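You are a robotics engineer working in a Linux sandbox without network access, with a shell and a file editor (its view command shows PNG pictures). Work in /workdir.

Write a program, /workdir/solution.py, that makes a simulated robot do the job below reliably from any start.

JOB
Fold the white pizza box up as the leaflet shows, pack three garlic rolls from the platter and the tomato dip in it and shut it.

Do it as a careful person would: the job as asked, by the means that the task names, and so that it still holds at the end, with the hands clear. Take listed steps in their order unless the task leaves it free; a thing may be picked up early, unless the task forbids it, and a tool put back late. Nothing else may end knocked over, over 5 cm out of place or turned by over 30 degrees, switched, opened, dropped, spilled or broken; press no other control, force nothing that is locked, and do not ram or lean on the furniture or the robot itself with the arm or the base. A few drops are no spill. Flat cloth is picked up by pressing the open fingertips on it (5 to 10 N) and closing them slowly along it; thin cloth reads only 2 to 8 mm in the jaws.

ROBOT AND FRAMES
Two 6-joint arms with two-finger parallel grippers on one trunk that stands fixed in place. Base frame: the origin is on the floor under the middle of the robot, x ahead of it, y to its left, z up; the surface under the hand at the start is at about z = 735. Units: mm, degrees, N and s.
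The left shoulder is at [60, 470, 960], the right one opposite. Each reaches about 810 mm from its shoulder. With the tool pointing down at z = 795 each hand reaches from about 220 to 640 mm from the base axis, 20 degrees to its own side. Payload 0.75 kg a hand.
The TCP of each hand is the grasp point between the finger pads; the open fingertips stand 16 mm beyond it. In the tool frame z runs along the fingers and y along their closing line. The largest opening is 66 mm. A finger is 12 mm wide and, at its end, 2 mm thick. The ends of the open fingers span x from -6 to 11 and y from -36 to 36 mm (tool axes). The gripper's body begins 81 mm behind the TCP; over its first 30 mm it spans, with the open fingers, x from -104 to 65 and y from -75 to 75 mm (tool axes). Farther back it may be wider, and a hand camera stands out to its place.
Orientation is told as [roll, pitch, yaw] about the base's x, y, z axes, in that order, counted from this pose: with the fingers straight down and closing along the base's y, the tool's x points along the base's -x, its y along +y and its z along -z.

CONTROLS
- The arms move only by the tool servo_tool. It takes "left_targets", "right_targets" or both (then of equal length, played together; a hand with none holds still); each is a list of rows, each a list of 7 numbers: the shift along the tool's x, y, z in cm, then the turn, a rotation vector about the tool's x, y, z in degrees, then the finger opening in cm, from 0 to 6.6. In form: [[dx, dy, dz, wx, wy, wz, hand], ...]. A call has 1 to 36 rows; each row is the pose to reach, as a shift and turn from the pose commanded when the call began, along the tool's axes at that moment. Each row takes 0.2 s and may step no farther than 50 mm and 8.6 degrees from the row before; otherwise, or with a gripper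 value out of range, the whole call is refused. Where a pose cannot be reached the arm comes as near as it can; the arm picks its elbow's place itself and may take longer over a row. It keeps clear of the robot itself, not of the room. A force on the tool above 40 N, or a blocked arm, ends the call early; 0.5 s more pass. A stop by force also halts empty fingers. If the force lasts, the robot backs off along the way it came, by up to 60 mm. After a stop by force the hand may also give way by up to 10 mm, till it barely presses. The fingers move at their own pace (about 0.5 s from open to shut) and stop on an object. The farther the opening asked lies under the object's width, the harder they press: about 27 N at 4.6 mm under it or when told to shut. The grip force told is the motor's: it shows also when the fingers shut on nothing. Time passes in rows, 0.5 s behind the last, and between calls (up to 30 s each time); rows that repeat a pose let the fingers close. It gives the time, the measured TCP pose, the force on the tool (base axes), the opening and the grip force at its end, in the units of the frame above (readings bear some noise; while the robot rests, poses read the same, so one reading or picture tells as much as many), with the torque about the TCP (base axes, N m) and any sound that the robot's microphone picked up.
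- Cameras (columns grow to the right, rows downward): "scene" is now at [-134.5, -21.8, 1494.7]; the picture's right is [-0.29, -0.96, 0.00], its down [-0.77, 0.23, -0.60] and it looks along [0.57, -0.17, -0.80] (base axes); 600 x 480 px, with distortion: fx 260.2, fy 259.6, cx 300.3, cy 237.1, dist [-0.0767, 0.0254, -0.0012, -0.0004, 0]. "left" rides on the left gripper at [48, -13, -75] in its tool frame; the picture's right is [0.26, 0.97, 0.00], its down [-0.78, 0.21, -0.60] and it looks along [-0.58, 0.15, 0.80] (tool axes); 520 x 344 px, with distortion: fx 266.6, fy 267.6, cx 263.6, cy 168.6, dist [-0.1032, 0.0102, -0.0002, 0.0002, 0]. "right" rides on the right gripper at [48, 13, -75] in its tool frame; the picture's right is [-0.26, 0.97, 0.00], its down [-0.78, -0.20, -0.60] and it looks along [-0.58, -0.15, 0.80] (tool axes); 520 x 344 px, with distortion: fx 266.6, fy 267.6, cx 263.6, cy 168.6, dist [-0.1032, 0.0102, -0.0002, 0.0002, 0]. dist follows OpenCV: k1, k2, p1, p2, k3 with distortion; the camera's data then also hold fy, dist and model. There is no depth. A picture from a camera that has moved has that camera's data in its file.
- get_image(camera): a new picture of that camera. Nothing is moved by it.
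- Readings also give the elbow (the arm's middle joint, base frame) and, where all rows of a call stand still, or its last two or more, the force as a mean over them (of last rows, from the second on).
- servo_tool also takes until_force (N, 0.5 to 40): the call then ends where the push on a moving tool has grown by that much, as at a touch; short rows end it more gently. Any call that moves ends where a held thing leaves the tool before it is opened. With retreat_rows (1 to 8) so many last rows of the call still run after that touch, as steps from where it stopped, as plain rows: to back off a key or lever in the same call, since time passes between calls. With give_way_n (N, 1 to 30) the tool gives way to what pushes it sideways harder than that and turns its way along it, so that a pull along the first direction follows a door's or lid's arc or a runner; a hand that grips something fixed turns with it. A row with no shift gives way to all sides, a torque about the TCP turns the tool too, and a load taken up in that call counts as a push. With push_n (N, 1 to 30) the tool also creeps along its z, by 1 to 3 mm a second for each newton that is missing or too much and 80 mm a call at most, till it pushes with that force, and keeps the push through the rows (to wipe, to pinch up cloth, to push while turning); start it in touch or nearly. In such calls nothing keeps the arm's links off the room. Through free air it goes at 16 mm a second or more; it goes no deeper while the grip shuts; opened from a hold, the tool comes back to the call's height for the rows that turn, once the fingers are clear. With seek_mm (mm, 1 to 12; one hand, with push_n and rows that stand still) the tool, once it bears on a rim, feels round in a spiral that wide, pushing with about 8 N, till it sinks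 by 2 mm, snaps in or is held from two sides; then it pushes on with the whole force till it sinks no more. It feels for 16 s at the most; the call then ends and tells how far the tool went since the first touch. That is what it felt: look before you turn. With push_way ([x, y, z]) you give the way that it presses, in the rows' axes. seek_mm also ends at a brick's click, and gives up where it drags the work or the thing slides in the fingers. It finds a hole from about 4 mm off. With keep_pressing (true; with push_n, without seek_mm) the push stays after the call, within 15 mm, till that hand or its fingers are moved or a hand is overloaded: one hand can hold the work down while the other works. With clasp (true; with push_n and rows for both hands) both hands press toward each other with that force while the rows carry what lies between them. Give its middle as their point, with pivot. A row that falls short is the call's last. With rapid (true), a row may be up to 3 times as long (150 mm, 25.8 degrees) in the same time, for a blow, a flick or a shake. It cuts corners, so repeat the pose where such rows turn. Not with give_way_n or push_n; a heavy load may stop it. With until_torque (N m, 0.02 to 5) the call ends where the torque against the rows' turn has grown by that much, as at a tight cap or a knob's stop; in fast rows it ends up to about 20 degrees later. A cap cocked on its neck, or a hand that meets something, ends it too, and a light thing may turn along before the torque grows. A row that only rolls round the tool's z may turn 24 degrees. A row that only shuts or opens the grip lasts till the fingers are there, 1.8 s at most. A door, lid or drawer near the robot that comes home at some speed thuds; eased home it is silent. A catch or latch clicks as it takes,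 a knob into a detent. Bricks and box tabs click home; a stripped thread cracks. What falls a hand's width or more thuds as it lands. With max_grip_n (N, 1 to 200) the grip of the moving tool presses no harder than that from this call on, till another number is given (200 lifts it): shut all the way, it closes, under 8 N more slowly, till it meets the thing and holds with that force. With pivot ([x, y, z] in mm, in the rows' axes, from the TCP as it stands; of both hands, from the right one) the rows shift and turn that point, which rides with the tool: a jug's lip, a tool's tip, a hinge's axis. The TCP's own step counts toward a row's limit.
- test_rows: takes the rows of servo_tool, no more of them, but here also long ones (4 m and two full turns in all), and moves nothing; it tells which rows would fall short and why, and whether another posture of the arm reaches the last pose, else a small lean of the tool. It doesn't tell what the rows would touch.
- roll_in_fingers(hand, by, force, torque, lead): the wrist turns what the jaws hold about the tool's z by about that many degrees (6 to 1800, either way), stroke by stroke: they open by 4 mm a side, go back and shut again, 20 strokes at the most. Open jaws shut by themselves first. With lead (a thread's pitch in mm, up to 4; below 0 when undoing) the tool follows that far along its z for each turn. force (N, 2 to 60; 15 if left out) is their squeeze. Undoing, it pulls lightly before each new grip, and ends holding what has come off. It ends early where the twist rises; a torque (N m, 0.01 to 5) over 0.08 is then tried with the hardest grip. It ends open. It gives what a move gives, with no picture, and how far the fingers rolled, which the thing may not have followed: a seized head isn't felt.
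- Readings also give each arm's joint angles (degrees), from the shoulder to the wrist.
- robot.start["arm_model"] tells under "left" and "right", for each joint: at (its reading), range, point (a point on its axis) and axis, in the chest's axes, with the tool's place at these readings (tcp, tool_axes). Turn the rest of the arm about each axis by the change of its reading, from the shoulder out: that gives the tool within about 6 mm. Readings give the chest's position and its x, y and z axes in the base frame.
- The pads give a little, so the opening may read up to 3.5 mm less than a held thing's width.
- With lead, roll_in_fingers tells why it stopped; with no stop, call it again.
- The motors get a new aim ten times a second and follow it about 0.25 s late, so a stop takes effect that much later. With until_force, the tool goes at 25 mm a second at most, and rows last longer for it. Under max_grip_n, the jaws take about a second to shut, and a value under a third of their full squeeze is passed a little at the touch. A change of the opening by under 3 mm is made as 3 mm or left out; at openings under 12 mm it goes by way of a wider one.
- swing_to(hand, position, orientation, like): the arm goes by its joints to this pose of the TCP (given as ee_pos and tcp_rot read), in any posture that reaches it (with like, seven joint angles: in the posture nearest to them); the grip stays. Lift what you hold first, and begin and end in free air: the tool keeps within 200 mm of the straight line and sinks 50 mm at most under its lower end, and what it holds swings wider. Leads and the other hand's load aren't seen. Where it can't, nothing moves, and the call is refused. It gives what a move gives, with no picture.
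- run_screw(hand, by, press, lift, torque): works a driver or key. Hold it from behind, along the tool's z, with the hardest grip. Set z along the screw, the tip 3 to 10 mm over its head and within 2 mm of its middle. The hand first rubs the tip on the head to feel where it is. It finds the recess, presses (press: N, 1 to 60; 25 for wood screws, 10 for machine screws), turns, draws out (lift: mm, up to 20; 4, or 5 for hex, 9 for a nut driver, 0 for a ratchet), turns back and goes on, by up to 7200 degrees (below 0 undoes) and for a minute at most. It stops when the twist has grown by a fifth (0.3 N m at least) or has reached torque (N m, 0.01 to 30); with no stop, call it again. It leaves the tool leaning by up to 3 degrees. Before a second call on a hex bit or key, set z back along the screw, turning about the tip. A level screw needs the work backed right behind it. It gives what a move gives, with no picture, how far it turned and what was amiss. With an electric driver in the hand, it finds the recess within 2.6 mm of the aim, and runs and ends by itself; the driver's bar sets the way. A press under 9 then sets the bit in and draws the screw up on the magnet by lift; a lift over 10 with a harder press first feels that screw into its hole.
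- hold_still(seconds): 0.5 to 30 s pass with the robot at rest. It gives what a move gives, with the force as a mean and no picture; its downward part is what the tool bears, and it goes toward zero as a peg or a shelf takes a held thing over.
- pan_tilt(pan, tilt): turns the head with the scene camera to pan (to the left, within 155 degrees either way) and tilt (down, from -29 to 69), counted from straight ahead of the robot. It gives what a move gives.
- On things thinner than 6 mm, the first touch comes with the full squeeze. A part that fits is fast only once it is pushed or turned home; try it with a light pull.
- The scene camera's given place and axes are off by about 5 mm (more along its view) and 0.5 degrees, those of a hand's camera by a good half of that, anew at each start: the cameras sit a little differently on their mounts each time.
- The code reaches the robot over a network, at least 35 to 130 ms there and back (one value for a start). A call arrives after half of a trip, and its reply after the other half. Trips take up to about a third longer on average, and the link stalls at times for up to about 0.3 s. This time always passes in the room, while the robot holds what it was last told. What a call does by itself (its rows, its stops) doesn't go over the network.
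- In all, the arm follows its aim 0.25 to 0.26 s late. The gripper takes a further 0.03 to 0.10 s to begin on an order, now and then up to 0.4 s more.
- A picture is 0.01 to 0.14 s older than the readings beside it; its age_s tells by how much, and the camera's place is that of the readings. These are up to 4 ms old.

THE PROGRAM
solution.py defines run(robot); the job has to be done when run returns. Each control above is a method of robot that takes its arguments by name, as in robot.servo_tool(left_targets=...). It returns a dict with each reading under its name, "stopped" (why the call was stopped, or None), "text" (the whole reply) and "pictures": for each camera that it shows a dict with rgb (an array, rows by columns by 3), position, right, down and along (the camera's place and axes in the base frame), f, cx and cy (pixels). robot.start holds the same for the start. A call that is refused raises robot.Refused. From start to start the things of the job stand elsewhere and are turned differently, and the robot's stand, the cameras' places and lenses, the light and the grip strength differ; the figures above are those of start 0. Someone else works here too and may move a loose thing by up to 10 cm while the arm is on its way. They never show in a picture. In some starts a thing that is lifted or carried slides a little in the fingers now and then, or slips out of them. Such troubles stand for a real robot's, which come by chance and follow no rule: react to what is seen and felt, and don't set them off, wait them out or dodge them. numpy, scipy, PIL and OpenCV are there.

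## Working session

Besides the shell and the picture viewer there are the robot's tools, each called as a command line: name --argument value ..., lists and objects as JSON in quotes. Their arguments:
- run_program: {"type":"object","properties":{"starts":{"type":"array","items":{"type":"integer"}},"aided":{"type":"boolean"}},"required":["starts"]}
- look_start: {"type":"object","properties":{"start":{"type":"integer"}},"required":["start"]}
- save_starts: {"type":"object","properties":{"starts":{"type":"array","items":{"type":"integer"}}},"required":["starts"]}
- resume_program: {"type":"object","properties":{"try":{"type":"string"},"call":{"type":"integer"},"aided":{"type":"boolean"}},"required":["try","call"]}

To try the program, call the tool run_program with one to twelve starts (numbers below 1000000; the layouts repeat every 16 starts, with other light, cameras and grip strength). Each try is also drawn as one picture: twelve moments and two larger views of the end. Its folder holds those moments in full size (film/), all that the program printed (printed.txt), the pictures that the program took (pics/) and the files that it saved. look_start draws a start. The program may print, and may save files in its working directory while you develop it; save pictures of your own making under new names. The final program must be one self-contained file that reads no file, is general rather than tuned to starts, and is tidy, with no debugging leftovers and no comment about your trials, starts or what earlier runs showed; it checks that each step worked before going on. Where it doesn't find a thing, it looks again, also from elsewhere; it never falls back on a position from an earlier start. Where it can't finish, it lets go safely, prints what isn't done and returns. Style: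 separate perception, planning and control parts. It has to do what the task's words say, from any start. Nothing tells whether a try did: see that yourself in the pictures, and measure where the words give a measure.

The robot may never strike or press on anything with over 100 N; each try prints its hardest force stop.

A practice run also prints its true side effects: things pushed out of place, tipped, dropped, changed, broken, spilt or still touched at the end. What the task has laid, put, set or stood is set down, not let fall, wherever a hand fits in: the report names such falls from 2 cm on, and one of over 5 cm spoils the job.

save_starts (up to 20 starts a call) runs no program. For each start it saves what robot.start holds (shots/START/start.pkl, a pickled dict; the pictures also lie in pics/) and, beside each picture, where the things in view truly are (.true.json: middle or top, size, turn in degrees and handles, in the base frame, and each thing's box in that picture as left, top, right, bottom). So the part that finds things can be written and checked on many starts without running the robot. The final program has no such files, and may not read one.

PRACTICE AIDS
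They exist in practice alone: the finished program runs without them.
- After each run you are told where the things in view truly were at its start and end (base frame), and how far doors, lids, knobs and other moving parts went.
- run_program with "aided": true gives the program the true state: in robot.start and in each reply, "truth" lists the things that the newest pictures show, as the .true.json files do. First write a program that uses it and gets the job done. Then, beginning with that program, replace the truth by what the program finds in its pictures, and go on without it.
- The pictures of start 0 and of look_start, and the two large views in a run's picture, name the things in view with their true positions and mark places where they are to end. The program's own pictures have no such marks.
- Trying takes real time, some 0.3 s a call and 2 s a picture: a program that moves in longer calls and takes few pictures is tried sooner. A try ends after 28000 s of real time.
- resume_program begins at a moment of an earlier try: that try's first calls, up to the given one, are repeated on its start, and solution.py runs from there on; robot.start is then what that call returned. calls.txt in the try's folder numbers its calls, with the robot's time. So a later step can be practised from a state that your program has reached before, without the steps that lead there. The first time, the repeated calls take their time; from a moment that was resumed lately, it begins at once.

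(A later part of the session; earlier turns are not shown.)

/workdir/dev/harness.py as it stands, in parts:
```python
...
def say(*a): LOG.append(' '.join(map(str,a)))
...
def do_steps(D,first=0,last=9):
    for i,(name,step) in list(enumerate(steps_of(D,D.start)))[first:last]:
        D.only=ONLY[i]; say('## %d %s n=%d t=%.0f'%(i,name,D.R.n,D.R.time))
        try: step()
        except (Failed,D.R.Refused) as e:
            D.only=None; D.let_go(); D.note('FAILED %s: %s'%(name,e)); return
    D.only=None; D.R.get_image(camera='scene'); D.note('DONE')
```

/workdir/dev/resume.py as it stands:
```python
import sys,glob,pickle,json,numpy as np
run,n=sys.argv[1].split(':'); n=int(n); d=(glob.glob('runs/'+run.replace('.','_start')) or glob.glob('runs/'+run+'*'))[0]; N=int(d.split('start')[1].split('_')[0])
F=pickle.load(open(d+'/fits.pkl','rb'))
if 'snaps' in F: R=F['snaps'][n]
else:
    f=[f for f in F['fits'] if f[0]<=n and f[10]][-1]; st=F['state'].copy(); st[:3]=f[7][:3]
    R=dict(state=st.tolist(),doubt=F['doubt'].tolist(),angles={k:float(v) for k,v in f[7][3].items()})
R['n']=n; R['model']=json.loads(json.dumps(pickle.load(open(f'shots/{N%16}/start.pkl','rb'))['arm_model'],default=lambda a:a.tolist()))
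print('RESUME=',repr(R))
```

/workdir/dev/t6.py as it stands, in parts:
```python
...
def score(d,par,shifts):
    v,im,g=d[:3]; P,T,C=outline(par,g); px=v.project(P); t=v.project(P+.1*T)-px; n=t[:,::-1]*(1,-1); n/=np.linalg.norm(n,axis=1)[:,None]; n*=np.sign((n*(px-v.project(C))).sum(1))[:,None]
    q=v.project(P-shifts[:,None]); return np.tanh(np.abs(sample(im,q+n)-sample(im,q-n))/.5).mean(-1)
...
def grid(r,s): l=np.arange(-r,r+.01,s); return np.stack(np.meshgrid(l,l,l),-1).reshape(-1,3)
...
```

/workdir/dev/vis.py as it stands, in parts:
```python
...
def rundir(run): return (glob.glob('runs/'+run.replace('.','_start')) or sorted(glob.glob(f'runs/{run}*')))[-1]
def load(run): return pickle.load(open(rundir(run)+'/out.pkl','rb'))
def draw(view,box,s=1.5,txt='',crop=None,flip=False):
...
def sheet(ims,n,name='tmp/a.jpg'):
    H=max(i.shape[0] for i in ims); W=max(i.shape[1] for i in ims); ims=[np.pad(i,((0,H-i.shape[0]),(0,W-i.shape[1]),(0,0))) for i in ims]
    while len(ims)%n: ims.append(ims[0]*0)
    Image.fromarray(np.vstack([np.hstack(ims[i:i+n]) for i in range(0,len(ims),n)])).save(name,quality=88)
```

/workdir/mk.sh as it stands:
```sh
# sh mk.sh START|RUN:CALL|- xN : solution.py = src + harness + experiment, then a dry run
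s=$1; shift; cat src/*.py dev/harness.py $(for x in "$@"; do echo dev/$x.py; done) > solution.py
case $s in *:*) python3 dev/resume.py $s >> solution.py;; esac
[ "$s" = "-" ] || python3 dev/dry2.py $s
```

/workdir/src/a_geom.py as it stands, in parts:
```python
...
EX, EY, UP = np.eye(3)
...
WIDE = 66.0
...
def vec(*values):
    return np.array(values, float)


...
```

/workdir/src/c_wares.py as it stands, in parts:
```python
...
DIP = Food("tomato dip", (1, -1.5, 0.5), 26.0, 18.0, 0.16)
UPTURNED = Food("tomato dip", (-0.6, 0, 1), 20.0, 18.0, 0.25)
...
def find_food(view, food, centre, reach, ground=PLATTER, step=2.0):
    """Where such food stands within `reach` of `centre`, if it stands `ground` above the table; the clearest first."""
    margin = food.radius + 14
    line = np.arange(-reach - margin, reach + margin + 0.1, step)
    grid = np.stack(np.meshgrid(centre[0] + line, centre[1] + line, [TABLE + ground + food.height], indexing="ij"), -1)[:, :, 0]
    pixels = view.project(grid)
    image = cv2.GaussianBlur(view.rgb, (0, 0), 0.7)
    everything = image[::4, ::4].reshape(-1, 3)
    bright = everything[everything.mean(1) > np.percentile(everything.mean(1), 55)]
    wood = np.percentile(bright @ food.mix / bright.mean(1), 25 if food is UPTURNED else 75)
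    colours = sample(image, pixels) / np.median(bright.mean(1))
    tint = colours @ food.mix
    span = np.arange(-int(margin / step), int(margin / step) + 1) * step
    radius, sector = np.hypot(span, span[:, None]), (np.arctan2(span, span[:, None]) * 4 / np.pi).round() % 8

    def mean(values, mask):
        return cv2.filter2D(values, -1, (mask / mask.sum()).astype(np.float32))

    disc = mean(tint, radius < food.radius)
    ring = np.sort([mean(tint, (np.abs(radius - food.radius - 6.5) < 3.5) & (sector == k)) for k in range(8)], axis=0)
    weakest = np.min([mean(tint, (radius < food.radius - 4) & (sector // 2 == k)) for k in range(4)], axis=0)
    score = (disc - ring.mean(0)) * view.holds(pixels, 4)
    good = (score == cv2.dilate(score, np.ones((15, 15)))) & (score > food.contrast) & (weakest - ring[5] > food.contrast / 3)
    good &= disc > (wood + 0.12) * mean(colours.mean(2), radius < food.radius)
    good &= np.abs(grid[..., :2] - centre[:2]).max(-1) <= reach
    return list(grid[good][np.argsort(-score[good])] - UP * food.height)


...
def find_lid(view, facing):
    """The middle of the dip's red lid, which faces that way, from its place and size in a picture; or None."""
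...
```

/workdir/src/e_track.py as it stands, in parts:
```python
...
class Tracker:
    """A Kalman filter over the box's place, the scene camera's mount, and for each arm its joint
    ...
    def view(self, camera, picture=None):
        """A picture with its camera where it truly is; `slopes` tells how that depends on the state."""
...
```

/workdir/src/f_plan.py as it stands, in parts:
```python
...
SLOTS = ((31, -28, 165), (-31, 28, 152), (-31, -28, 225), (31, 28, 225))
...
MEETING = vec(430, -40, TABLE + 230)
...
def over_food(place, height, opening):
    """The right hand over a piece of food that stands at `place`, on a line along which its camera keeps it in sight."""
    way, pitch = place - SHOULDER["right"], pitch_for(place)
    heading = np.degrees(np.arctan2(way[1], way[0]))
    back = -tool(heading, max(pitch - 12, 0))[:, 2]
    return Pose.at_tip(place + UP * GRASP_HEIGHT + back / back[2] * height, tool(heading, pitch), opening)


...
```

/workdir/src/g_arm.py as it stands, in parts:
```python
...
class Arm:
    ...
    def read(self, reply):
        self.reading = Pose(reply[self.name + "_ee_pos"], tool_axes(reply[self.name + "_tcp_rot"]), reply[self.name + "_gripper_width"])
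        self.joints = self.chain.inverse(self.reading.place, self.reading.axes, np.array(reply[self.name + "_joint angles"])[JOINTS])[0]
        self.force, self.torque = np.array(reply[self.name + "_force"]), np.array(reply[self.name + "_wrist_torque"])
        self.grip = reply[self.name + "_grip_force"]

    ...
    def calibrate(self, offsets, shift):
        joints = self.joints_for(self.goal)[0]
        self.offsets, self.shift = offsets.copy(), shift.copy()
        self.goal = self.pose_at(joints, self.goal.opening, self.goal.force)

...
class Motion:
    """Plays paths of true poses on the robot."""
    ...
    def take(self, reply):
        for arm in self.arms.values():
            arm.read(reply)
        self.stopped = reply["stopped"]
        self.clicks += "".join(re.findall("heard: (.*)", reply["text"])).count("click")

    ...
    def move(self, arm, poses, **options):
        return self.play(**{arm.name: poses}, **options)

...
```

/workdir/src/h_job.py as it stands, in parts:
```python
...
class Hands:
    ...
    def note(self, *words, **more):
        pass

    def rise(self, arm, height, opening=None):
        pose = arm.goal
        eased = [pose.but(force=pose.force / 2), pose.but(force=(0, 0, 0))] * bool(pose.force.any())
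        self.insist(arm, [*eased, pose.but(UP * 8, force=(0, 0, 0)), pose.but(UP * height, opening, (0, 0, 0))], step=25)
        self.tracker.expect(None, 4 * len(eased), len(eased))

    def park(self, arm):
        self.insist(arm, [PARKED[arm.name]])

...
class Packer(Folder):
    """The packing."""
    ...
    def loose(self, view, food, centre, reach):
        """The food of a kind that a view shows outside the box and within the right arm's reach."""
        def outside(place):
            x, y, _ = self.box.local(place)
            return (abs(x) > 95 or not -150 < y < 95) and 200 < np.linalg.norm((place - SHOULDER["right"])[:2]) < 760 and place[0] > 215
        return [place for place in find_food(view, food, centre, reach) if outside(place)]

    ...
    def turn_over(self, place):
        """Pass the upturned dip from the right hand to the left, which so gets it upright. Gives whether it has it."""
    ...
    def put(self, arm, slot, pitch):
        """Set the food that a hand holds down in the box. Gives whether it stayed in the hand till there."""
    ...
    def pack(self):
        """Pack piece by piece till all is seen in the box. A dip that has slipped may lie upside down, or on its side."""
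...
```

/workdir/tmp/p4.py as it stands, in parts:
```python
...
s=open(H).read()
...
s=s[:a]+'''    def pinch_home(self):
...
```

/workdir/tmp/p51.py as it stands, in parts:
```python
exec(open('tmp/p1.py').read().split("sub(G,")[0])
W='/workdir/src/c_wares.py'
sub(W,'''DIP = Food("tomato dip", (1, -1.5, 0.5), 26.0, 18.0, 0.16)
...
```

```bash
cd /workdir && cat src/e_track.py src/a_geom.py; cat dev/strip.py
```

```text
# ----------------------------------------------------------------------------------------------
# Perception: one running estimate of the box, of the cameras' mounts and of the arms' errors
# ----------------------------------------------------------------------------------------------

class Tracker:
    """A Kalman filter over the box's place, the scene camera's mount, and for each arm its joint
    offsets, the shift of its base and its camera's mount."""
    PART = {"scene": slice(3, 9), "left": slice(9, 24), "right": slice(24, 39)}
    HAND_SPREAD = vec(0.8, 0.8, 0.8, 2.5, 2, 2.5, 4, 4, 3, 3, 2, 3.3, 0.3, 0.3, 0.3)
    SCENE_SPREAD = vec(4, 4, 7, 0.5, 0.5, 0.5)
    NOISE = np.diag(vec(0.01, 0.01, 0.01, 0.8, 0.8, 0.8, 0.2, 0.2, 0.2) ** 2)

    def __init__(self, robot, arms):
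        self.robot, self.arms = robot, arms
        self.state = np.zeros(39)
        self.doubt = np.diag(np.r_[300, 300, 90, self.SCENE_SPREAD, self.HAND_SPREAD, self.HAND_SPREAD] ** 2)
        self.angles = {name: 0.0 for name in PANELS}

    @property
    def box(self):
        return Box(*self.state[:3], self.angles)

    def expect(self, box=None, shift=0.0, yaw=0.0):
        """The box has been handled: it should now be as given, give or take."""
        if box is not None:
            self.state[:3], self.angles = (box.x, box.y, box.yaw), dict(box.angles)
        self.doubt[:3, :3] += np.diag(vec(shift, shift, yaw) ** 2)

    def update(self, slopes, noise, change, remaining=None):
        """Take in a measurement of `slopes @ state`, or, with `remaining`, a finished fit of it."""
        expected = slopes @ self.doubt @ slopes.T + noise
        gain = self.doubt @ slopes.T @ np.linalg.inv(expected)
        self.state = self.state + gain @ change
        self.doubt = self.doubt - gain @ (expected if remaining is None else expected - remaining) @ gain.T
        for name, arm in self.arms.items():
            part = self.state[self.PART[name]]
            arm.calibrate(part[:6], part[6:9])

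    def see_fingers(self, name, picture):
        """Find a hand camera's mount from a picture of its open fingers."""
        hand = self.arms[name].reading
        view = View(picture)
        shift, contrast = camera_shift(view, hand)
        if contrast > 0.4:
            lever = TIP - hand.axes.T @ (view.place - hand.place)
            slopes = np.zeros((3, 39))
            slopes[:, self.PART[name]][:, 9:] = np.c_[np.eye(3), -np.radians(cross_matrix(lever))]
            self.update(slopes, np.diag(vec(0.5, 0.4, 0.8) ** 2), shift - slopes @ self.state)
        return contrast > 0.4

    def view(self, camera, picture=None):
        """A picture with its camera where it truly is; `slopes` tells how that depends on the state."""
        picture = picture or self.robot.get_image(camera=camera)["pictures"][camera]
        view, part = View(picture), self.state[self.PART[camera]]
        if camera == "scene":
            slopes = block_diag(view.axes, view.axes)
            view.error = slopes @ part
        else:
            arm = self.arms[camera]
            read, true = arm.reading, arm.pose
            rotation = true.axes @ turn(part[12:]) @ read.axes.T
            lever = view.place - read.place
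            place = true.place + true.axes @ (read.axes.T @ lever + part[9:12])
            view.pivot = read.place
            view.error = np.r_[place - read.place - rotation @ lever, turn_of(rotation)]
            jacobian = arm.chain.jacobian(arm.joints + arm.offsets)[2]
            slopes = np.block([[np.radians(jacobian[:3]), np.eye(3), true.axes, np.radians(cross_matrix(lever)) @ true.axes],
                               [jacobian[3:], np.zeros((3, 6)), true.axes]])
        view.slopes = np.zeros((9, 39))
        view.slopes[:3, :3], view.slopes[3:, self.PART[camera]] = np.eye(3), slopes
        return view

    def classified(self, camera, samples=None, picture=None):
        """A view with card, table and robot told apart. `samples` are points about the box."""
        view, fingers, arms = self.view(camera, picture), [], []
        for name, arm in self.arms.items():
            if name == camera:
                fingers = finger_lumps(arm.pose, arm.reading.opening > arm.goal.opening + 20)
            else:
                arms += arm_lumps(arm.pose, arm.chain.forward(arm.joints)[2][1:5])
        view.classify(Sight(self.box, view).points if samples is None else samples, fingers, arms)
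        return view

    def fit(self, view, box, creases, start):
        """Fit the box as expected to a view: first roughly, then with the doubtful creases searched one by one."""
        expected = view.error.copy()
        known = box, expected, view.slopes @ self.doubt @ view.slopes.T + self.NOISE, {**slack_creases(box), **creases}
        start = Fit(view, *known, start, (12, 8, 5)).box
        for name, spread in creases.items():
            if spread > 4:
                start = search_angle(start.but({name: box.angles[name]}), view, name, spread)
        fit = Fit(view, *known, start, (8, 5, 3, 3))
        view.error = expected
        return fit

    def take(self, view, fit):
        """Take a fit in if it is good."""
        if not fit.good:
            return False
        self.update(view.slopes, self.NOISE, fit.change, fit.covariance[:9, :9])
        self.angles = dict(fit.box.angles)
        return True

    def look(self, camera, creases=None, reach=0, otherwise=None):
        """Bring the estimate up to date with a picture. `creases` names the angles in doubt, with their spread;
        `otherwise` gives the angles of another way that things may have gone."""
        view, fits = self.classified(camera), []
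        for box in (self.box, self.box.but(otherwise)) if otherwise else (self.box,):
            fits.append(self.fit(view, box, creases or {}, box))
            if reach and fits[-1].share < 0.8:
                start = search_pose(box, view, reach, max(reach / 8, 4), np.arange(-(reach // 9), reach // 9 + 1) * 3)
                fits.append(self.fit(view, box, creases or {}, start))
        return self.take(view, max(fits, key=lambda fit: fit.count * fit.share ** 2))

    def find(self, reach=112, picture=None):
        """Search the table for the box with the scene camera, about where it was last known."""
        box = self.box
        view = self.classified("scene", table_grid((box.x, box.y), reach + 60), picture)
        coarse = search_pose(box, view, reach, 14, range(-48, 49, 6))
        start = search_pose(coarse, view, 16, 4, range(-6, 7, 2))
        known = self.state.copy(), self.doubt.copy()
        self.expect(start, 60, 20)
        if self.take(view, self.fit(view, self.box, {}, start)):
            return True
        self.state, self.doubt = known
        return False
import re

import cv2
import numpy as np
from scipy.linalg import block_diag
from scipy.spatial.transform import Rotation

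# ----------------------------------------------------------------------------------------------
# Geometry (mm and degrees throughout)
# ----------------------------------------------------------------------------------------------

TABLE = 735.0
EX, EY, UP = np.eye(3)
HANDS = ("left", "right")
TOOL_DOWN = np.diag([-1.0, 1.0, -1.0])
WIDE = 66.0
TIP = np.array([3.5, 0, 15.7])


def vec(*values):
    return np.array(values, float)


def unit(v):
    return np.asarray(v, float) / np.linalg.norm(v)


def cos_sin(angle):
    return np.cos(np.radians(angle)), np.sin(np.radians(angle))


def cross_matrix(v):
    return np.cross(np.eye(3), v)


def turn(rotation_vector):
    """Rotation matrix of a rotation vector."""
    return cv2.Rodrigues(np.radians(np.asarray(rotation_vector, float)))[0]


def turn_of(matrix):
    """Rotation vector of a rotation matrix."""
    return np.degrees(Rotation.from_matrix(matrix).as_rotvec())


def tool_axes(roll_pitch_yaw):
    return Rotation.from_euler("xyz", roll_pitch_yaw, degrees=True).as_matrix() @ TOOL_DOWN


def tool(heading, pitch=0.0):
    """Tool axes with the hand camera looking toward `heading` and the fingers pitched that way."""
    return turn(UP * heading) @ turn(-EY * pitch) @ TOOL_DOWN


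def wrap(angle):
    return (angle + 180.0) % 360.0 - 180.0


class Pose:
    """A pose of the tool, with the finger opening and the force that it is to exert there."""

    def __init__(self, place, axes, opening, force=(0, 0, 0)):
        self.place, self.axes = np.array(place, float), np.array(axes, float)
        self.opening, self.force = float(opening), np.array(force, float)

    @staticmethod
    def at_tip(tip, axes, opening, finger=0, force=(0, 0, 0)):
        """The pose that has a fingertip (-1 or +1 along the tool's y; 0 for their middle) at `tip`."""
        return Pose(tip - axes @ (TIP + EY * finger * opening / 2), axes, opening, force)

    def tip(self, finger=0):
        return self.place + self.axes @ (TIP + EY * finger * self.opening / 2)

    def but(self, shift=(0, 0, 0), opening=None, force=None):
        return Pose(self.place + shift, self.axes, self.opening if opening is None else opening,
                    self.force if force is None else force)

    def towards(self, other, share):
        return Pose(self.place + share * (other.place - self.place),
                    self.axes @ turn(share * turn_of(self.axes.T @ other.axes)),
                    self.opening + share * (other.opening - self.opening), self.force + share * (other.force - self.force))

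    def steps_to(self, other, step, swing):
        distance, angle = np.linalg.norm(other.place - self.place), np.linalg.norm(turn_of(self.axes.T @ other.axes))
        return max(1, int(np.ceil(max(distance / step, angle / swing) - 1e-6)))
import glob,re
s=''.join(open(f).read() for f in sorted(glob.glob('src/*.py')))
s=s.replace('    def note(self, *words, **more):\n        pass\n\n','')
s=re.sub(r'^ *self\.note\(.*\n','',s,flags=re.M)
compile(s,'solution.py','exec'); assert 'note(' not in s
open('solution.py','w').write(s); print(len(s.split('\n')),'lines')
```

```bash
cd /workdir && cat > tmp/u1.py <<'EOF'
exec(open('dev/vis.py').read())
log=load('044.31'); F=pickle.load(open(rundir('044.31')+'/fits.pkl','rb'))
class R:
    def get_image(s,camera): return log[s.i][2]
r=R(); M=Motion(r,log[0][2]); T=Tracker(r,M.arms)
sn=F['snaps'][530]; T.state=np.array(sn['state']); T.doubt=np.array(sn['doubt'])
for h,a in M.arms.items():
    q=T.state[T.PART[h]]; a.calibrate(q[:6],q[6:9])
ims=[]
for i in range(530,len(log)):
    name,k,rep,st=log[i]
    if 'left_ee_pos' in rep: M.take({'stopped':None,'text':'',**rep})
    tr=[(t['name'],np.round(t['centre']).tolist(),t.get('tilt')) for t in rep.get('truth',[]) if 'dip' in t['name']]
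    line='%d %s %s %s'%(i,name,st and st[:2],tr)
    if name=='get_image':
        r.i=i; v=T.view(k['camera'])
        line+=' UP %s DIP %s'%([p.round().tolist() for p in find_food(v,UPTURNED,vec(500,-250),330)],[p.round().tolist() for p in find_food(v,DIP,vec(500,-250),330)])
        if k['camera']=='right':
            l=find_lid(v,UP); line+=' lid %s'%(l,)
        ims.append(draw(v,None,1,str(i)))
    print(line)
sheet(ims[:12],3)
EOF
python3 tmp/u1.py
```

```text
530 servo_tool ['settle:1198', 'put:1790'] [('tomato dip', [418.0, -265.0, 760.0], 0)]
531 servo_tool ['settle:1198', 'put:1790'] [('tomato dip', [418.0, -265.0, 760.0], 0)]
532 servo_tool ['put:1791', 'pack:1815'] [('tomato dip', [418.0, -265.0, 760.0], 0)]
533 servo_tool ['<genexpr>:1190', 'insist:1190'] [('tomato dip', [418.0, -265.0, 760.0], 0)]
534 servo_tool ['<genexpr>:1190', 'insist:1190'] [('tomato dip', [418.0, -265.0, 760.0], 0)]
535 get_image ['view:644', 'classified:666'] [('tomato dip', [418.0, -265.0, 760.0], 0)] UP [[354.0, 66.0, 747.0], [434.0, 64.0, 747.0], [384.0, 64.0, 747.0], [466.0, 62.0, 747.0]] DIP [] lid None
536 get_image ['view:644', 'inventory:1726'] [('tomato dip', [418.0, -265.0, 760.0], 0)] UP [[814.0, -60.0, 747.0], [578.0, -146.0, 747.0]] DIP [[416.0, -262.0, 747.0]]
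537 servo_tool ['pick:1751', 'pack:1809'] [('tomato dip', [418.0, -265.0, 760.0], 0)]
538 servo_tool ['pick:1754', 'pack:1809'] [('tomato dip', [418.0, -265.0, 760.0], 0)]
539 get_image ['view:644', 'pick:1755'] [('tomato dip', [418.0, -265.0, 760.0], 0)] UP [] DIP [[416.0, -262.0, 747.0]] lid [ 417.8 -262.2  770.3]
540 servo_tool ['pick:1754', 'pack:1809'] [('tomato dip', [418.0, -265.0, 760.0], 0)]
541 get_image ['view:644', 'pick:1755'] [('tomato dip', [418.0, -265.0, 760.0], 0)] UP [] DIP [[418.0, -262.0, 747.0]] lid [ 417.5 -262.4  772.6]
542 servo_tool ['settle:1198', 'pick:1773'] [('tomato dip', [418.0, -265.0, 760.0], 0)]
543 servo_tool ['pick:1774', 'pack:1809'] [('tomato dip', [418.0, -265.0, 760.0], 0)]
544 servo_tool ['pick:1775', 'pack:1809'] [('tomato dip', [418.0, -264.0, 760.0], 0)]
545 servo_tool ['pick:1777', 'pack:1809'] [('tomato dip', [408.0, -272.0, 828.0], 14)]
546 servo_tool ['put:1785', 'pack:1815'] [('tomato dip', [471.0, -231.0, 760.0], 180)]
547 servo_tool ['recover:1168', 'put:1785'] [('tomato dip', [471.0, -231.0, 760.0], 180)]
548 servo_tool ['<genexpr>:1190', 'insist:1190'] [('tomato dip', [471.0, -231.0, 760.0], 180)]
549 servo_tool ['<genexpr>:1190', 'insist:1190'] [('tomato dip', [471.0, -231.0, 760.0], 180)]
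550 get_image ['view:644', 'classified:666'] [('tomato dip', [471.0, -231.0, 760.0], 180)] UP [[352.0, 64.0, 747.0], [466.0, 62.0, 747.0], [436.0, 64.0, 747.0]] DIP [] lid None
551 get_image ['view:644', 'inventory:1726'] [('tomato dip', [471.0, -231.0, 760.0], 180)] UP [[476.0, -230.0, 747.0], [820.0, -58.0, 747.0], [586.0, -144.0, 747.0]] DIP []
552 servo_tool ['<genexpr>:1190', 'insist:1190'] [('tomato dip', [471.0, -231.0, 760.0], 180)]
553 get_image ['view:644', 'sweep:1743'] [('tomato dip', [471.0, -231.0, 760.0], 180)] UP [[474.0, -226.0, 747.0], [454.0, -238.0, 747.0], [238.0, -56.0, 747.0], [472.0, -100.0, 747.0], [366.0, 54.0, 747.0]] DIP [] lid None
554 servo_tool ['<genexpr>:1190', 'insist:1190'] [('tomato dip', [471.0, -231.0, 760.0], 180)]
555 get_image ['view:644', 'sweep:1743'] [('tomato dip', [471.0, -231.0, 760.0], 180)] UP [[466.0, -234.0, 747.0], [388.0, -100.0, 747.0], [446.0, -104.0, 747.0]] DIP [] lid None
556 servo_tool ['<genexpr>:1190', 'insist:1190'] [('tomato dip', [471.0, -231.0, 760.0], 180)]
557 get_image ['view:644', 'sweep:1743'] [('tomato dip', [471.0, -231.0, 760.0], 180)] UP [[464.0, -242.0, 747.0], [470.0, -222.0, 747.0], [720.0, -114.0, 747.0]] DIP [] lid None
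558 servo_tool ['<genexpr>:1190', 'insist:1190'] [('tomato dip', [471.0, -231.0, 760.0], 180)]
559 get_image ['view:644', 'sweep:1743'] [('tomato dip', [471.0, -231.0, 760.0], 180)] UP [[460.0, -120.0, 747.0], [802.0, -148.0, 747.0]] DIP [] lid None
560 servo_tool ['<genexpr>:1190', 'insist:1190'] [('tomato dip', [471.0, -231.0, 760.0], 180)]
561 get_image ['view:644', 'sweep:1743'] [('tomato dip', [471.0, -231.0, 760.0], 180)] UP [[470.0, -230.0, 747.0], [356.0, 66.0, 747.0], [300.0, 44.0, 747.0]] DIP [] lid None
562 servo_tool ['let_go:1363', 'do_steps:1945'] [('tomato dip', [471.0, -231.0, 760.0], 180)]
563 servo_tool ['<genexpr>:1190', 'insist:1190'] [('tomato dip', [471.0, -231.0, 760.0], 180)]
564 servo_tool ['let_go:1363', 'do_steps:1945'] [('tomato dip', [471.0, -231.0, 760.0], 180)]
565 servo_tool ['<genexpr>:1190', 'insist:1190'] [('tomato dip', [471.0, -231.0, 760.0], 180)]
```

View /workdir/tmp/a.jpg

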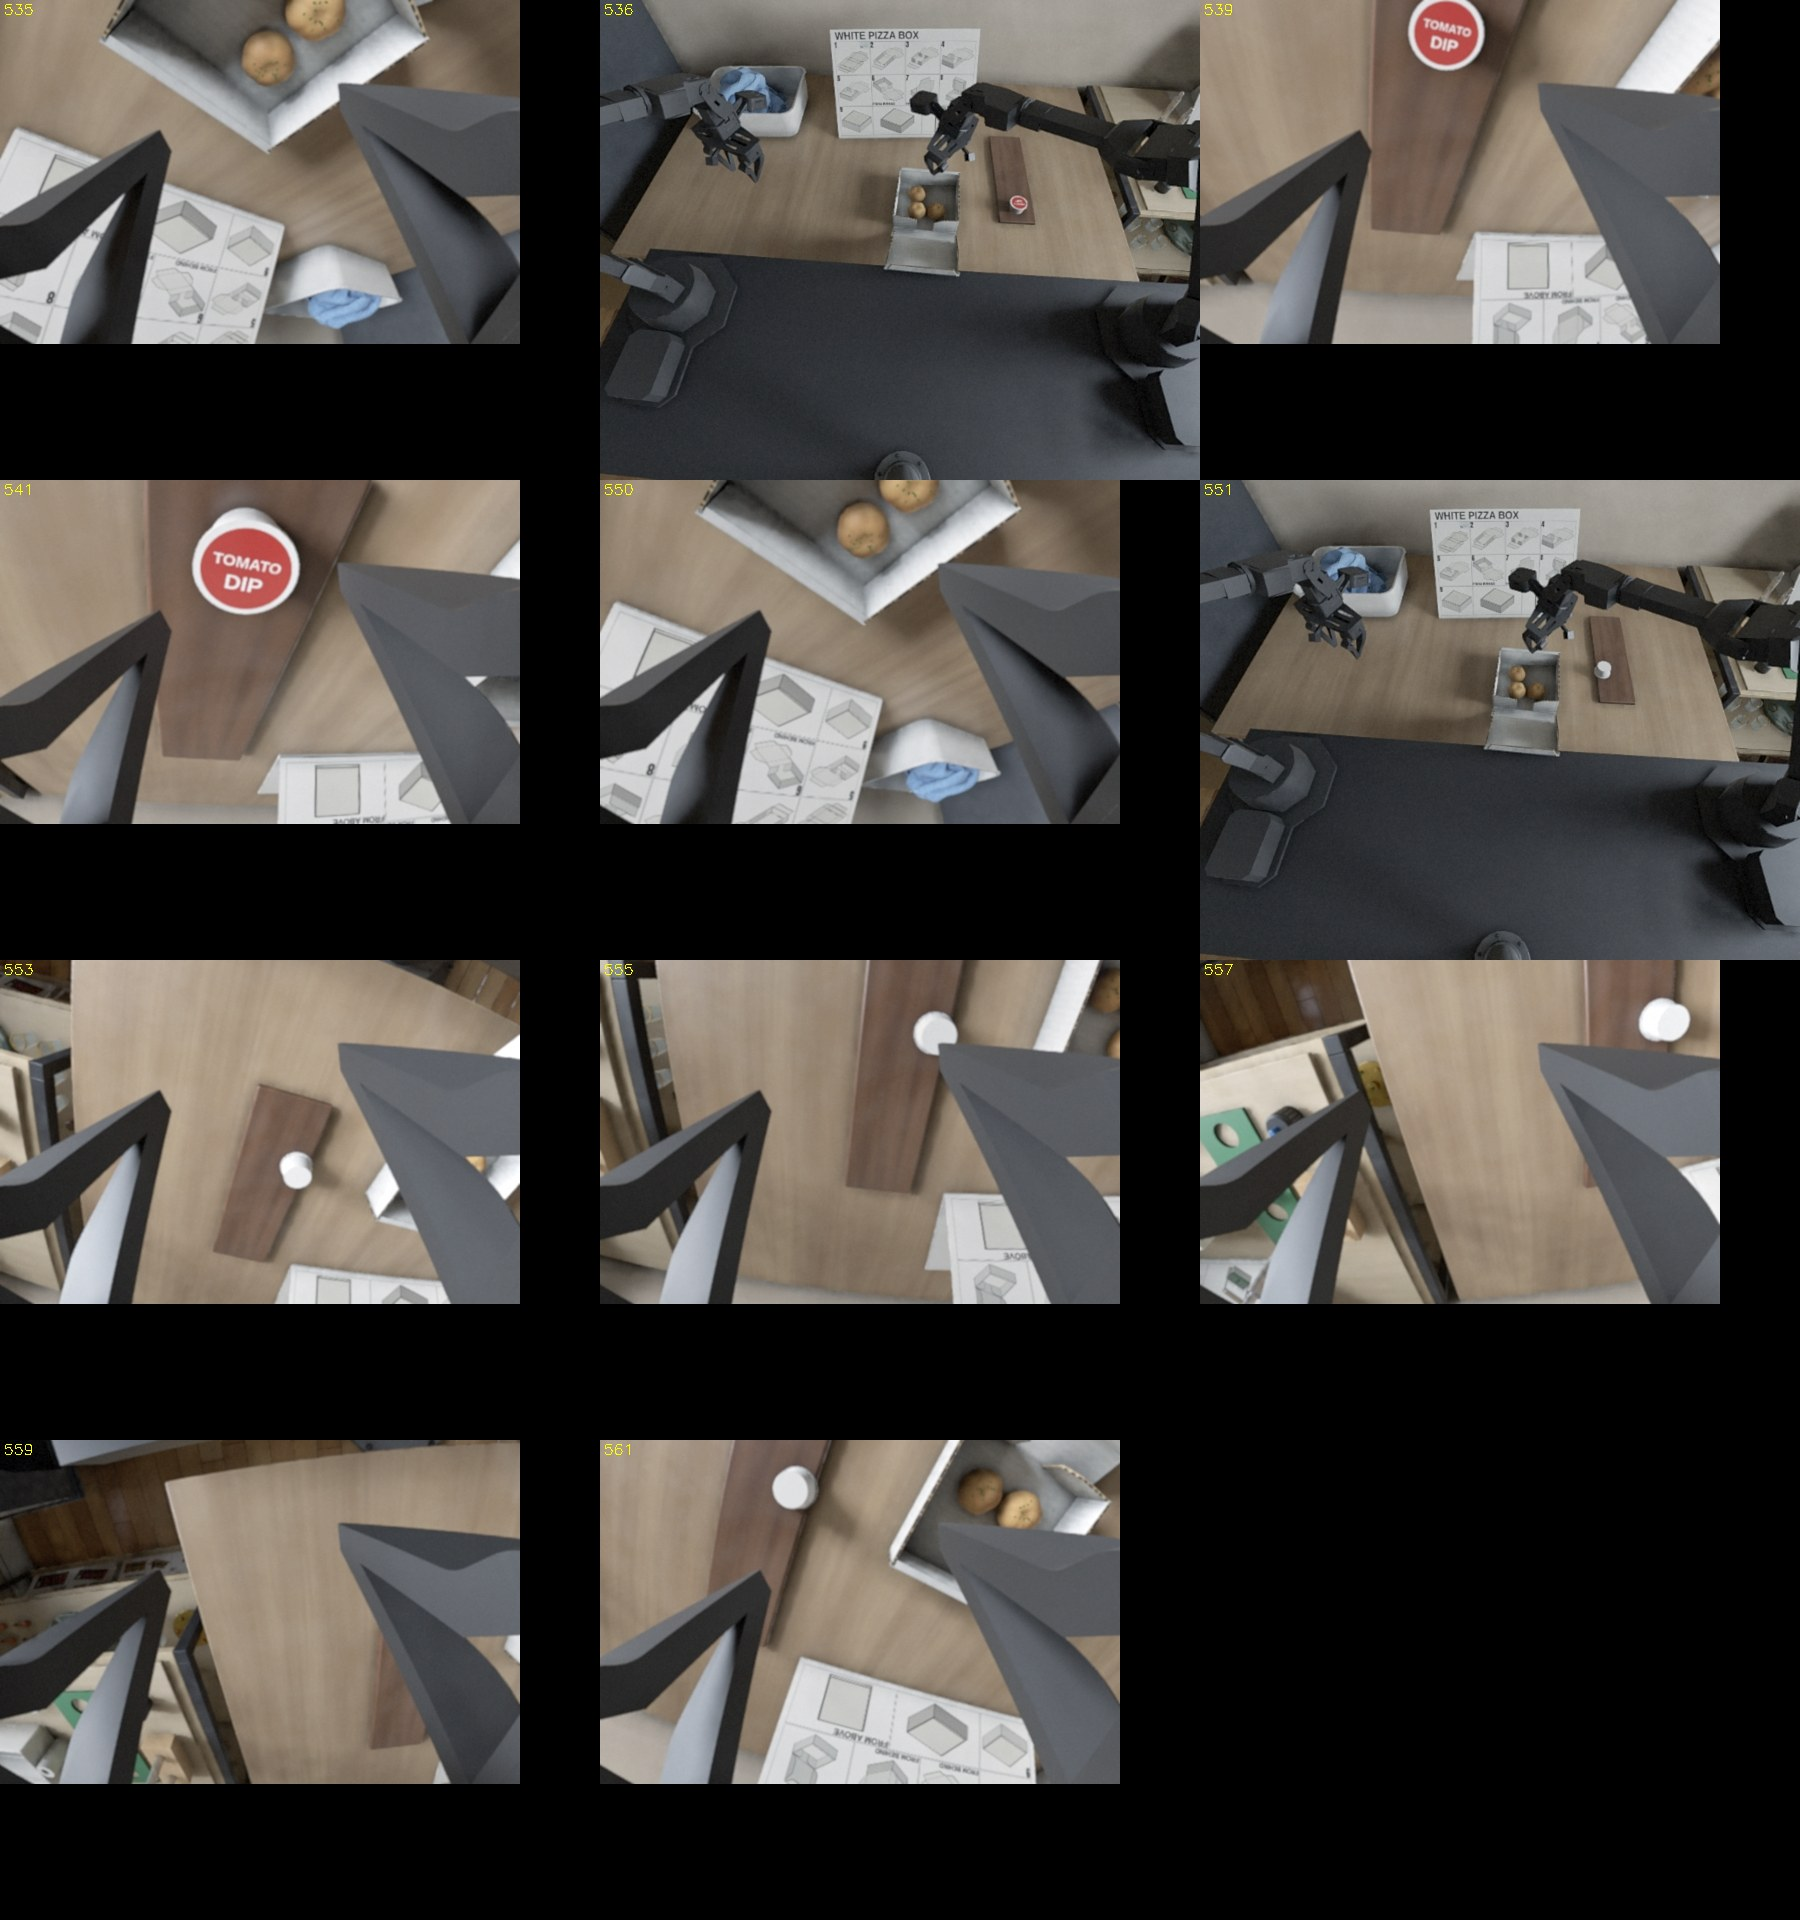

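```bash
cd /workdir && cat > tmp/u2.py <<'EOF'
exec(open('dev/vis.py').read())
src=open('src/c_wares.py').read().replace("    return list(grid[good][np.argsort(-score[good])] - UP * food.height)","    return [(grid[i,j,:2].round().tolist(), round(float(score[i,j]),2), round(float(weakest[i,j]),2), np.round(ring[4:,i,j].astype(float),2).tolist()) for i,j in zip(*np.nonzero(good))]")
exec(src)
log=load('044.31'); F=pickle.load(open(rundir('044.31')+'/fits.pkl','rb'))
class R:
    def get_image(s,camera): return log[s.i][2]
r=R(); M=Motion(r,log[0][2]); T=Tracker(r,M.arms)
sn=F['snaps'][530]; T.state=np.array(sn['state']); T.doubt=np.array(sn['doubt'])
for h,a in M.arms.items():
    q=T.state[T.PART[h]]; a.calibrate(q[:6],q[6:9])
for i in range(530,len(log)):
    name,k,rep,st=log[i]
    if 'left_ee_pos' in rep: M.take({'stopped':None,'text':'',**rep})
    if name=='get_image':
        r.i=i; v=T.view(k['camera'])
        print(i); [print('   ',x) for x in find_food(v,UPTURNED,vec(500,-250),330)]
EOF
python3 tmp/u2.py; grep -h "dip" shots/0/pics/000_scene.true.json | head -3; python3 -c "
import json
for t in json.load(open('/workdir/shots/0/pics/000_scene.true.json'))['things']:
    if 'dip' in t['name'] or 'roll' in t['name']: print(t)
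"
```

```text
535
    ([354.0, 66.0], 0.3, 0.54, [0.25, 0.3, 0.47, 0.66])
    ([384.0, 64.0], 0.27, 0.61, [0.39, 0.43, 0.46, 0.64])
    ([434.0, 64.0], 0.29, 0.62, [0.36, 0.44, 0.5, 0.65])
    ([466.0, 62.0], 0.25, 0.57, [0.34, 0.37, 0.54, 0.65])
536
    ([578.0, -146.0], 0.31, 0.39, [0.12, 0.13, 0.17, 0.2])
    ([814.0, -60.0], 0.32, 0.68, [0.42, 0.57, 0.62, 0.72])
539
541
550
    ([352.0, 64.0], 0.3, 0.45, [0.27, 0.27, 0.43, 0.64])
    ([436.0, 64.0], 0.25, 0.6, [0.35, 0.47, 0.63, 0.65])
    ([466.0, 62.0], 0.25, 0.57, [0.31, 0.36, 0.55, 0.63])
551
    ([476.0, -230.0], 0.52, 0.77, [0.12, 0.29, 0.33, 0.66])
    ([586.0, -144.0], 0.31, 0.34, [0.12, 0.13, 0.18, 0.19])
    ([820.0, -58.0], 0.36, 0.7, [0.24, 0.43, 0.62, 0.73])
553
    ([238.0, -56.0], 0.32, 0.39, [0.11, 0.25, 0.28, 0.29])
    ([366.0, 54.0], 0.26, 0.62, [0.43, 0.46, 0.69, 0.75])
    ([454.0, -238.0], 0.42, 0.66, [0.12, 0.27, 0.62, 0.69])
    ([472.0, -100.0], 0.3, 0.72, [0.44, 0.46, 0.67, 0.74])
    ([474.0, -226.0], 0.45, 0.69, [0.08, 0.34, 0.5, 0.74])
555
    ([388.0, -100.0], 0.49, 0.77, [0.27, 0.37, 0.57, 0.79])
    ([446.0, -104.0], 0.39, 0.76, [0.33, 0.43, 0.59, 0.78])
    ([466.0, -234.0], 0.56, 0.72, [0.1, 0.24, 0.29, 0.48])
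557
    ([464.0, -242.0], 0.47, 0.74, [0.2, 0.27, 0.69, 0.73])
    ([470.0, -222.0], 0.46, 0.73, [0.15, 0.34, 0.74, 0.76])
    ([720.0, -114.0], 0.3, 0.7, [0.5, 0.54, 0.64, 0.7])
559
    ([460.0, -120.0], 0.36, 0.57, [0.17, 0.22, 0.28, 0.38])
    ([802.0, -148.0], 0.32, 0.54, [0.13, 0.28, 0.38, 0.42])
561
    ([300.0, 44.0], 0.29, 0.42, [0.02, 0.32, 0.34, 0.4])
    ([356.0, 66.0], 0.35, 0.65, [0.33, 0.34, 0.34, 0.55])
    ([470.0, -230.0], 0.53, 0.68, [0.07, 0.22, 0.26, 0.28])
{"time_s": 0.0, "things": [{"name": "white pizza box", "centre": [453.0, 157.0, 736.0], "size": [163.0, 163.0, 3.0], "yaw": -179.0, "tilt": 0, "foot_top_z": [735.0, 738.0], "box": [181, 224, 232, 272]}, {"name": "garlic roll", "centre": [451.0, -365.0, 760.0], "size": [48.0, 47.0, 27.0], "yaw": -172.0, "tilt": 0, "foot_top_z": [747.0, 774.0], "box": [336, 206, 349, 217]}, {"name": "white pizza box inside", "top": [453.0, 155.0, 738.0], "size": [136.0, 126.0], "yaw": -179.0}, {"name": "garlic roll", "centre": [519.0, -407.0, 760.0], "size": [48.0, 47.0, 27.0], "yaw": -132.0, "tilt": 0, "foot_top_z": [747.0, 774.0], "box": [340, 192, 353, 203]}, {"name": "garlic roll", "centre": [384.0, -322.0, 760.0], "size": [48.0, 47.0, 27.0], "yaw": 148.0, "tilt": 0, "foot_top_z": [747.0, 774.0], "box": [333, 221, 346, 234]}, {"name": "tomato dip", "centre": [587.0, -450.0, 760.0], "size": [45.0, 45.0, 26.0], "yaw": -122.0, "tilt": 0, "foot_top_z": [747.0, 773.0], "box": [345, 178, 355, 189]}, {"name": "white pizza box right back ear", "centre": [346.0, 48.0, 736.0], "handles": [[351.0, 26.0, 736.0]], "moves": "turns", "axis": [-1.0, -0.01, 0.0], "pivot": [345.0, 78.0, 736.0], "now": 0.0, "shut_open": [90.0, 0.0], "box": [231, 256, 250, 272]}, {"name": "platter", "centre": [485.0, -386.0, 741.0], "size": [100.0,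 330.0, 12.0], "yaw": -122.0, "tilt": 0, "foot_top_z": [735.0, 747.0], "box": [323, 178, 362, 243]}, {"name": "white pizza box right lid wing", "centre": [358.0, -59.0, 736.0], "handles": [[342.0, -71.0, 736.0]], "moves": "turns", "axis": [-0.01, 1.0, 0.0], "pivot": [378.0, -55.0, 736.0], "now": 0.0, "shut_open": [90.0, 0.0], "box": [248, 244, 287, 261]}, {"name": "white pizza box right side", "centre": [345.0, 156.0, 736.0], "moves": "turns", "axis": [-0.01, 1.0, 0.0], "pivot": [372.0, 156.0, 736.0], "now": -0.0, "shut_open": [90.0, 0.0], "box": [184, 259, 234, 286]}, {"name": "white pizza box back wall", "centre": [454.0, 49.0, 736.0], "moves": "turns", "axis": [-1.0, -0.01, 0.0], "pivot": [454.0, 75.0, 736.0], "now": -0.0, "shut_open": [90.0, 0.0], "box": [226, 221, 247, 260]}, {"name": "white pizza box lid", "centre": [455.0, -54.0, 736.0], "moves": "turns", "axis": [-1.0, -0.01, 0.0], "pivot": [455.0, 22.0, 736.0], "now": 0.0, "shut_open": [90.0, 0.0], "box": [239, 213, 289, 255]}, {"name": "white pizza box lid flap", "centre": [456.0, -153.0, 736.0], "handles": [[456.0, -168.0, 736.0]], "moves": "turns", "axis": [-1.0, -0.01, 0.0], "pivot": [456.0, -131.0, 736.0], "now": 0.0, "shut_open": [90.0, 0.0], "box": [278, 214, 299, 242]}, {"name": "white pizza box right front ear", "centre": [344.0, 263.0, 736.0], "handles": [[348.0, 286.0, 736.0]], "moves": "turns", "axis": [1.0, 0.01, 0.0], "pivot": [344.0, 234.0, 736.0], "now": -0.0, "shut_open": [90.0, 0.0], "box": [166, 272, 185, 288]}, {"name": "white pizza box left back ear", "centre": [562.0, 50.0, 736.0], "handles": [[552.0, 28.0, 736.0]], "moves": "turns", "axis": [-1.0, -0.01, 0.0], "pivot": [563.0, 80.0, 736.0], "now": 0.0, "shut_open": [90.0, 0.0], "box": [223, 213, 240, 224]}, {"name": "white pizza box left lid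 wing", "centre": [553.0, -57.0, 736.0], "handles": [[570.0, -69.0, 736.0]], "moves": "turns", "axis": [0.01, -1.0, 0.0], "pivot": [532.0, -54.0, 736.0], "now": 0.0, "shut_open": [90.0, 0.0], "box": [241, 206, 277, 221]}]}
{'name': 'garlic roll', 'centre': [451.0, -365.0, 760.0], 'size': [48.0, 47.0, 27.0], 'yaw': -172.0, 'tilt': 0, 'foot_top_z': [747.0, 774.0], 'box': [336, 206, 349, 217]}
{'name': 'garlic roll', 'centre': [519.0, -407.0, 760.0], 'size': [48.0, 47.0, 27.0], 'yaw': -132.0, 'tilt': 0, 'foot_top_z': [747.0, 774.0], 'box': [340, 192, 353, 203]}
{'name': 'garlic roll', 'centre': [384.0, -322.0, 760.0], 'size': [48.0, 47.0, 27.0], 'yaw': 148.0, 'tilt': 0, 'foot_top_z': [747.0, 774.0], 'box': [333, 221, 346, 234]}
{'name': 'tomato dip', 'centre': [587.0, -450.0, 760.0], 'size': [45.0, 45.0, 26.0], 'yaw': -122.0, 'tilt': 0, 'foot_top_z': [747.0, 773.0], 'box': [345, 178, 355, 189]}
```

```bash
cd /workdir && sed -i 's/^UPTURNED = .*/UPTURNED = Food("tomato dip", (-0.6, 0, 1), 13.0, 22.0, 0.4)/' src/c_wares.py && python3 tmp/u2.py; cat > tmp/u3.py <<'EOF'
exec(open('dev/vis.py').read())
# false positives of the upturned detector in packing pictures of earlier runs
import os
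for d in sorted(glob.glob('runs/047_*'))+sorted(glob.glob('runs/045_*')):
    run=d[5:].replace('_start','.')
    log=load(run); F=pickle.load(open(rundir(run)+'/fits.pkl','rb'))
    class R:
        def get_image(s,camera): return log[s.i][2]
    r=R(); M=Motion(r,log[0][2]); T=Tracker(r,M.arms); out=[]; n=0
    for i,(name,k,rep,st) in enumerate(log):
        if not st: continue
        if 'left_ee_pos' in rep: last=rep
        if name=='get_image' and any(x.startswith(('inventory','pick')) for x in st[:2]):
            M.take({'stopped':None,'text':'',**last}); sn=F['snaps'][i-1]; T.state=np.array(sn['state']); T.doubt=np.array(sn['doubt'])
            for h,a in M.arms.items():
                q=T.state[T.PART[h]]; a.calibrate(q[:6],q[6:9])
            r.i=i; v=T.view(k['camera']); n+=1
            class D: box=T.box
            out+=[(i,k['camera'],p.round().tolist()) for p in Packer.loose(D,v,UPTURNED,vec(500,-250),330)]
    print(run,n,out)
EOF
python3 tmp/u3.py
```

```text
535
536
539
541
550
551
    ([478.0, -232.0], 0.48, 0.7, [0.08, 0.17, 0.25, 0.63])
553
    ([476.0, -226.0], 0.44, 0.68, [0.08, 0.15, 0.5, 0.71])
555
    ([390.0, -96.0], 0.48, 0.76, [0.22, 0.3, 0.45, 0.79])
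    ([468.0, -230.0], 0.61, 0.64, [0.04, 0.04, 0.09, 0.26])
557
    ([466.0, -234.0], 0.52, 0.74, [0.08, 0.11, 0.61, 0.69])
559
561
    ([470.0, -228.0], 0.55, 0.57, [0.05, 0.06, 0.06, 0.07])
047.48 13 []
047.49 0 []
047.51 13 [(503, 'right', [512.0, -318.0, 747.0]), (522, 'right', [628.0, -234.0, 747.0]), (540, 'right', [652.0, -72.0, 747.0])]
047.53 13 []
047.54 13 []
047.55 13 [(514, 'right', [534.0, -234.0, 747.0]), (530, 'right', [534.0, -236.0, 747.0])]
047.56 13 []
047.57 0 []
047.58 13 []
047.61 13 []
047.63 13 []
047.79 13 []
045.34 13 []
045.35 13 [(482, 'right', [516.0, -322.0, 747.0])]
045.36 13 [(497, 'right', [232.0, -22.0, 747.0])]
045.37 13 []
045.39 13 [(508, 'right', [532.0, -236.0, 747.0]), (525, 'right', [532.0, -238.0, 747.0])]
045.41 13 [(446, 'right', [660.0, -278.0, 747.0])]
045.42 13 []
045.43 13 [(469, 'right', [712.0, -332.0, 747.0]), (486, 'right', [708.0, -332.0, 747.0]), (488, 'right', [722.0, -330.0, 747.0])]
045.44 13 []
045.45 0 []
045.46 13 []
045.47 0 []
```

```bash
cd /workdir && cat > dev/x17.py <<'EOF'
@guarded
def run(D):
    D.only=['back']
    if D.dry:
        for p in ((471,-231),(272,-372),(727,-327),(660,-182)):
            print(p,file=sys.stderr)
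            D.park(D.left); p=vec(*p,747); D.move(D.right,[over_food(p,h,WIDE) for h in(170,0,72)])
            globals()['find_lid']=lambda *a: MEETING
            D.motion.take=(lambda f: lambda r: f({**r,'left_gripper_width':45}))(D.motion.take)
            print(D.turn_over(p),file=sys.stderr)
            for s in SLOTS:
                print(s,file=sys.stderr); D.put(D.left,(s[0],s[1],s[2]-180),22)
                print(D.left.joints,file=sys.stderr)
        return
    D.rise(D.right,60,WIDE)
    do_steps(D,7,9) if 0 else D.pack()
    D.only=None; D.R.get_image(camera='scene'); D.note('PACKED')
    say([(t['name'],t['centre'],t['tilt']) for t in D.R.log[-1][2]['truth'] if 'dip' in t['name'] or 'roll' in t['name']])
EOF
sh mk.sh 044.31:549 x17 2>&1 | head -70
```

```text
(471, -231)
True
(31, -28, 165)
[ 51.5  48.4  51.4  22.7  65.2 -60.8]
(-31, 28, 152)
[ 41.4  51.6  44.7  25.1  75.8 -81.2]
(-31, -28, 225)
[55.  31.5 82.3 -1.3 40.8 11.3]
(31, 28, 225)
[53.2 49.6 48.7  0.5 56.4  8.1]
(272, -372)
True
(31, -28, 165)
[ 51.5  48.4  51.4  22.7  65.2 -60.8]
(-31, 28, 152)
[ 41.4  51.6  44.7  25.1  75.8 -81.2]
(-31, -28, 225)
[55.  31.5 82.3 -1.3 40.8 11.3]
(31, 28, 225)
[53.2 49.6 48.7  0.5 56.4  8.1]
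(727, -327)
True
(31, -28, 165)
[ 51.5  48.4  51.4  22.7  65.2 -60.8]
(-31, 28, 152)
[ 41.4  51.6  44.7  25.1  75.8 -81.2]
(-31, -28, 225)
[55.  31.5 82.3 -1.3 40.8 11.3]
(31, 28, 225)
[53.2 49.6 48.7  0.5 56.4  8.1]
(660, -182)
True
(31, -28, 165)
[ 51.5  48.4  51.4  22.7  65.2 -60.8]
(-31, 28, 152)
[ 41.4  51.6  44.7  25.1  75.8 -81.2]
(-31, -28, 225)
[55.  31.5 82.3 -1.3 40.8 11.3]
(31, 28, 225)
[53.2 49.6 48.7  0.5 56.4  8.1]
dry ok 116 calls
```

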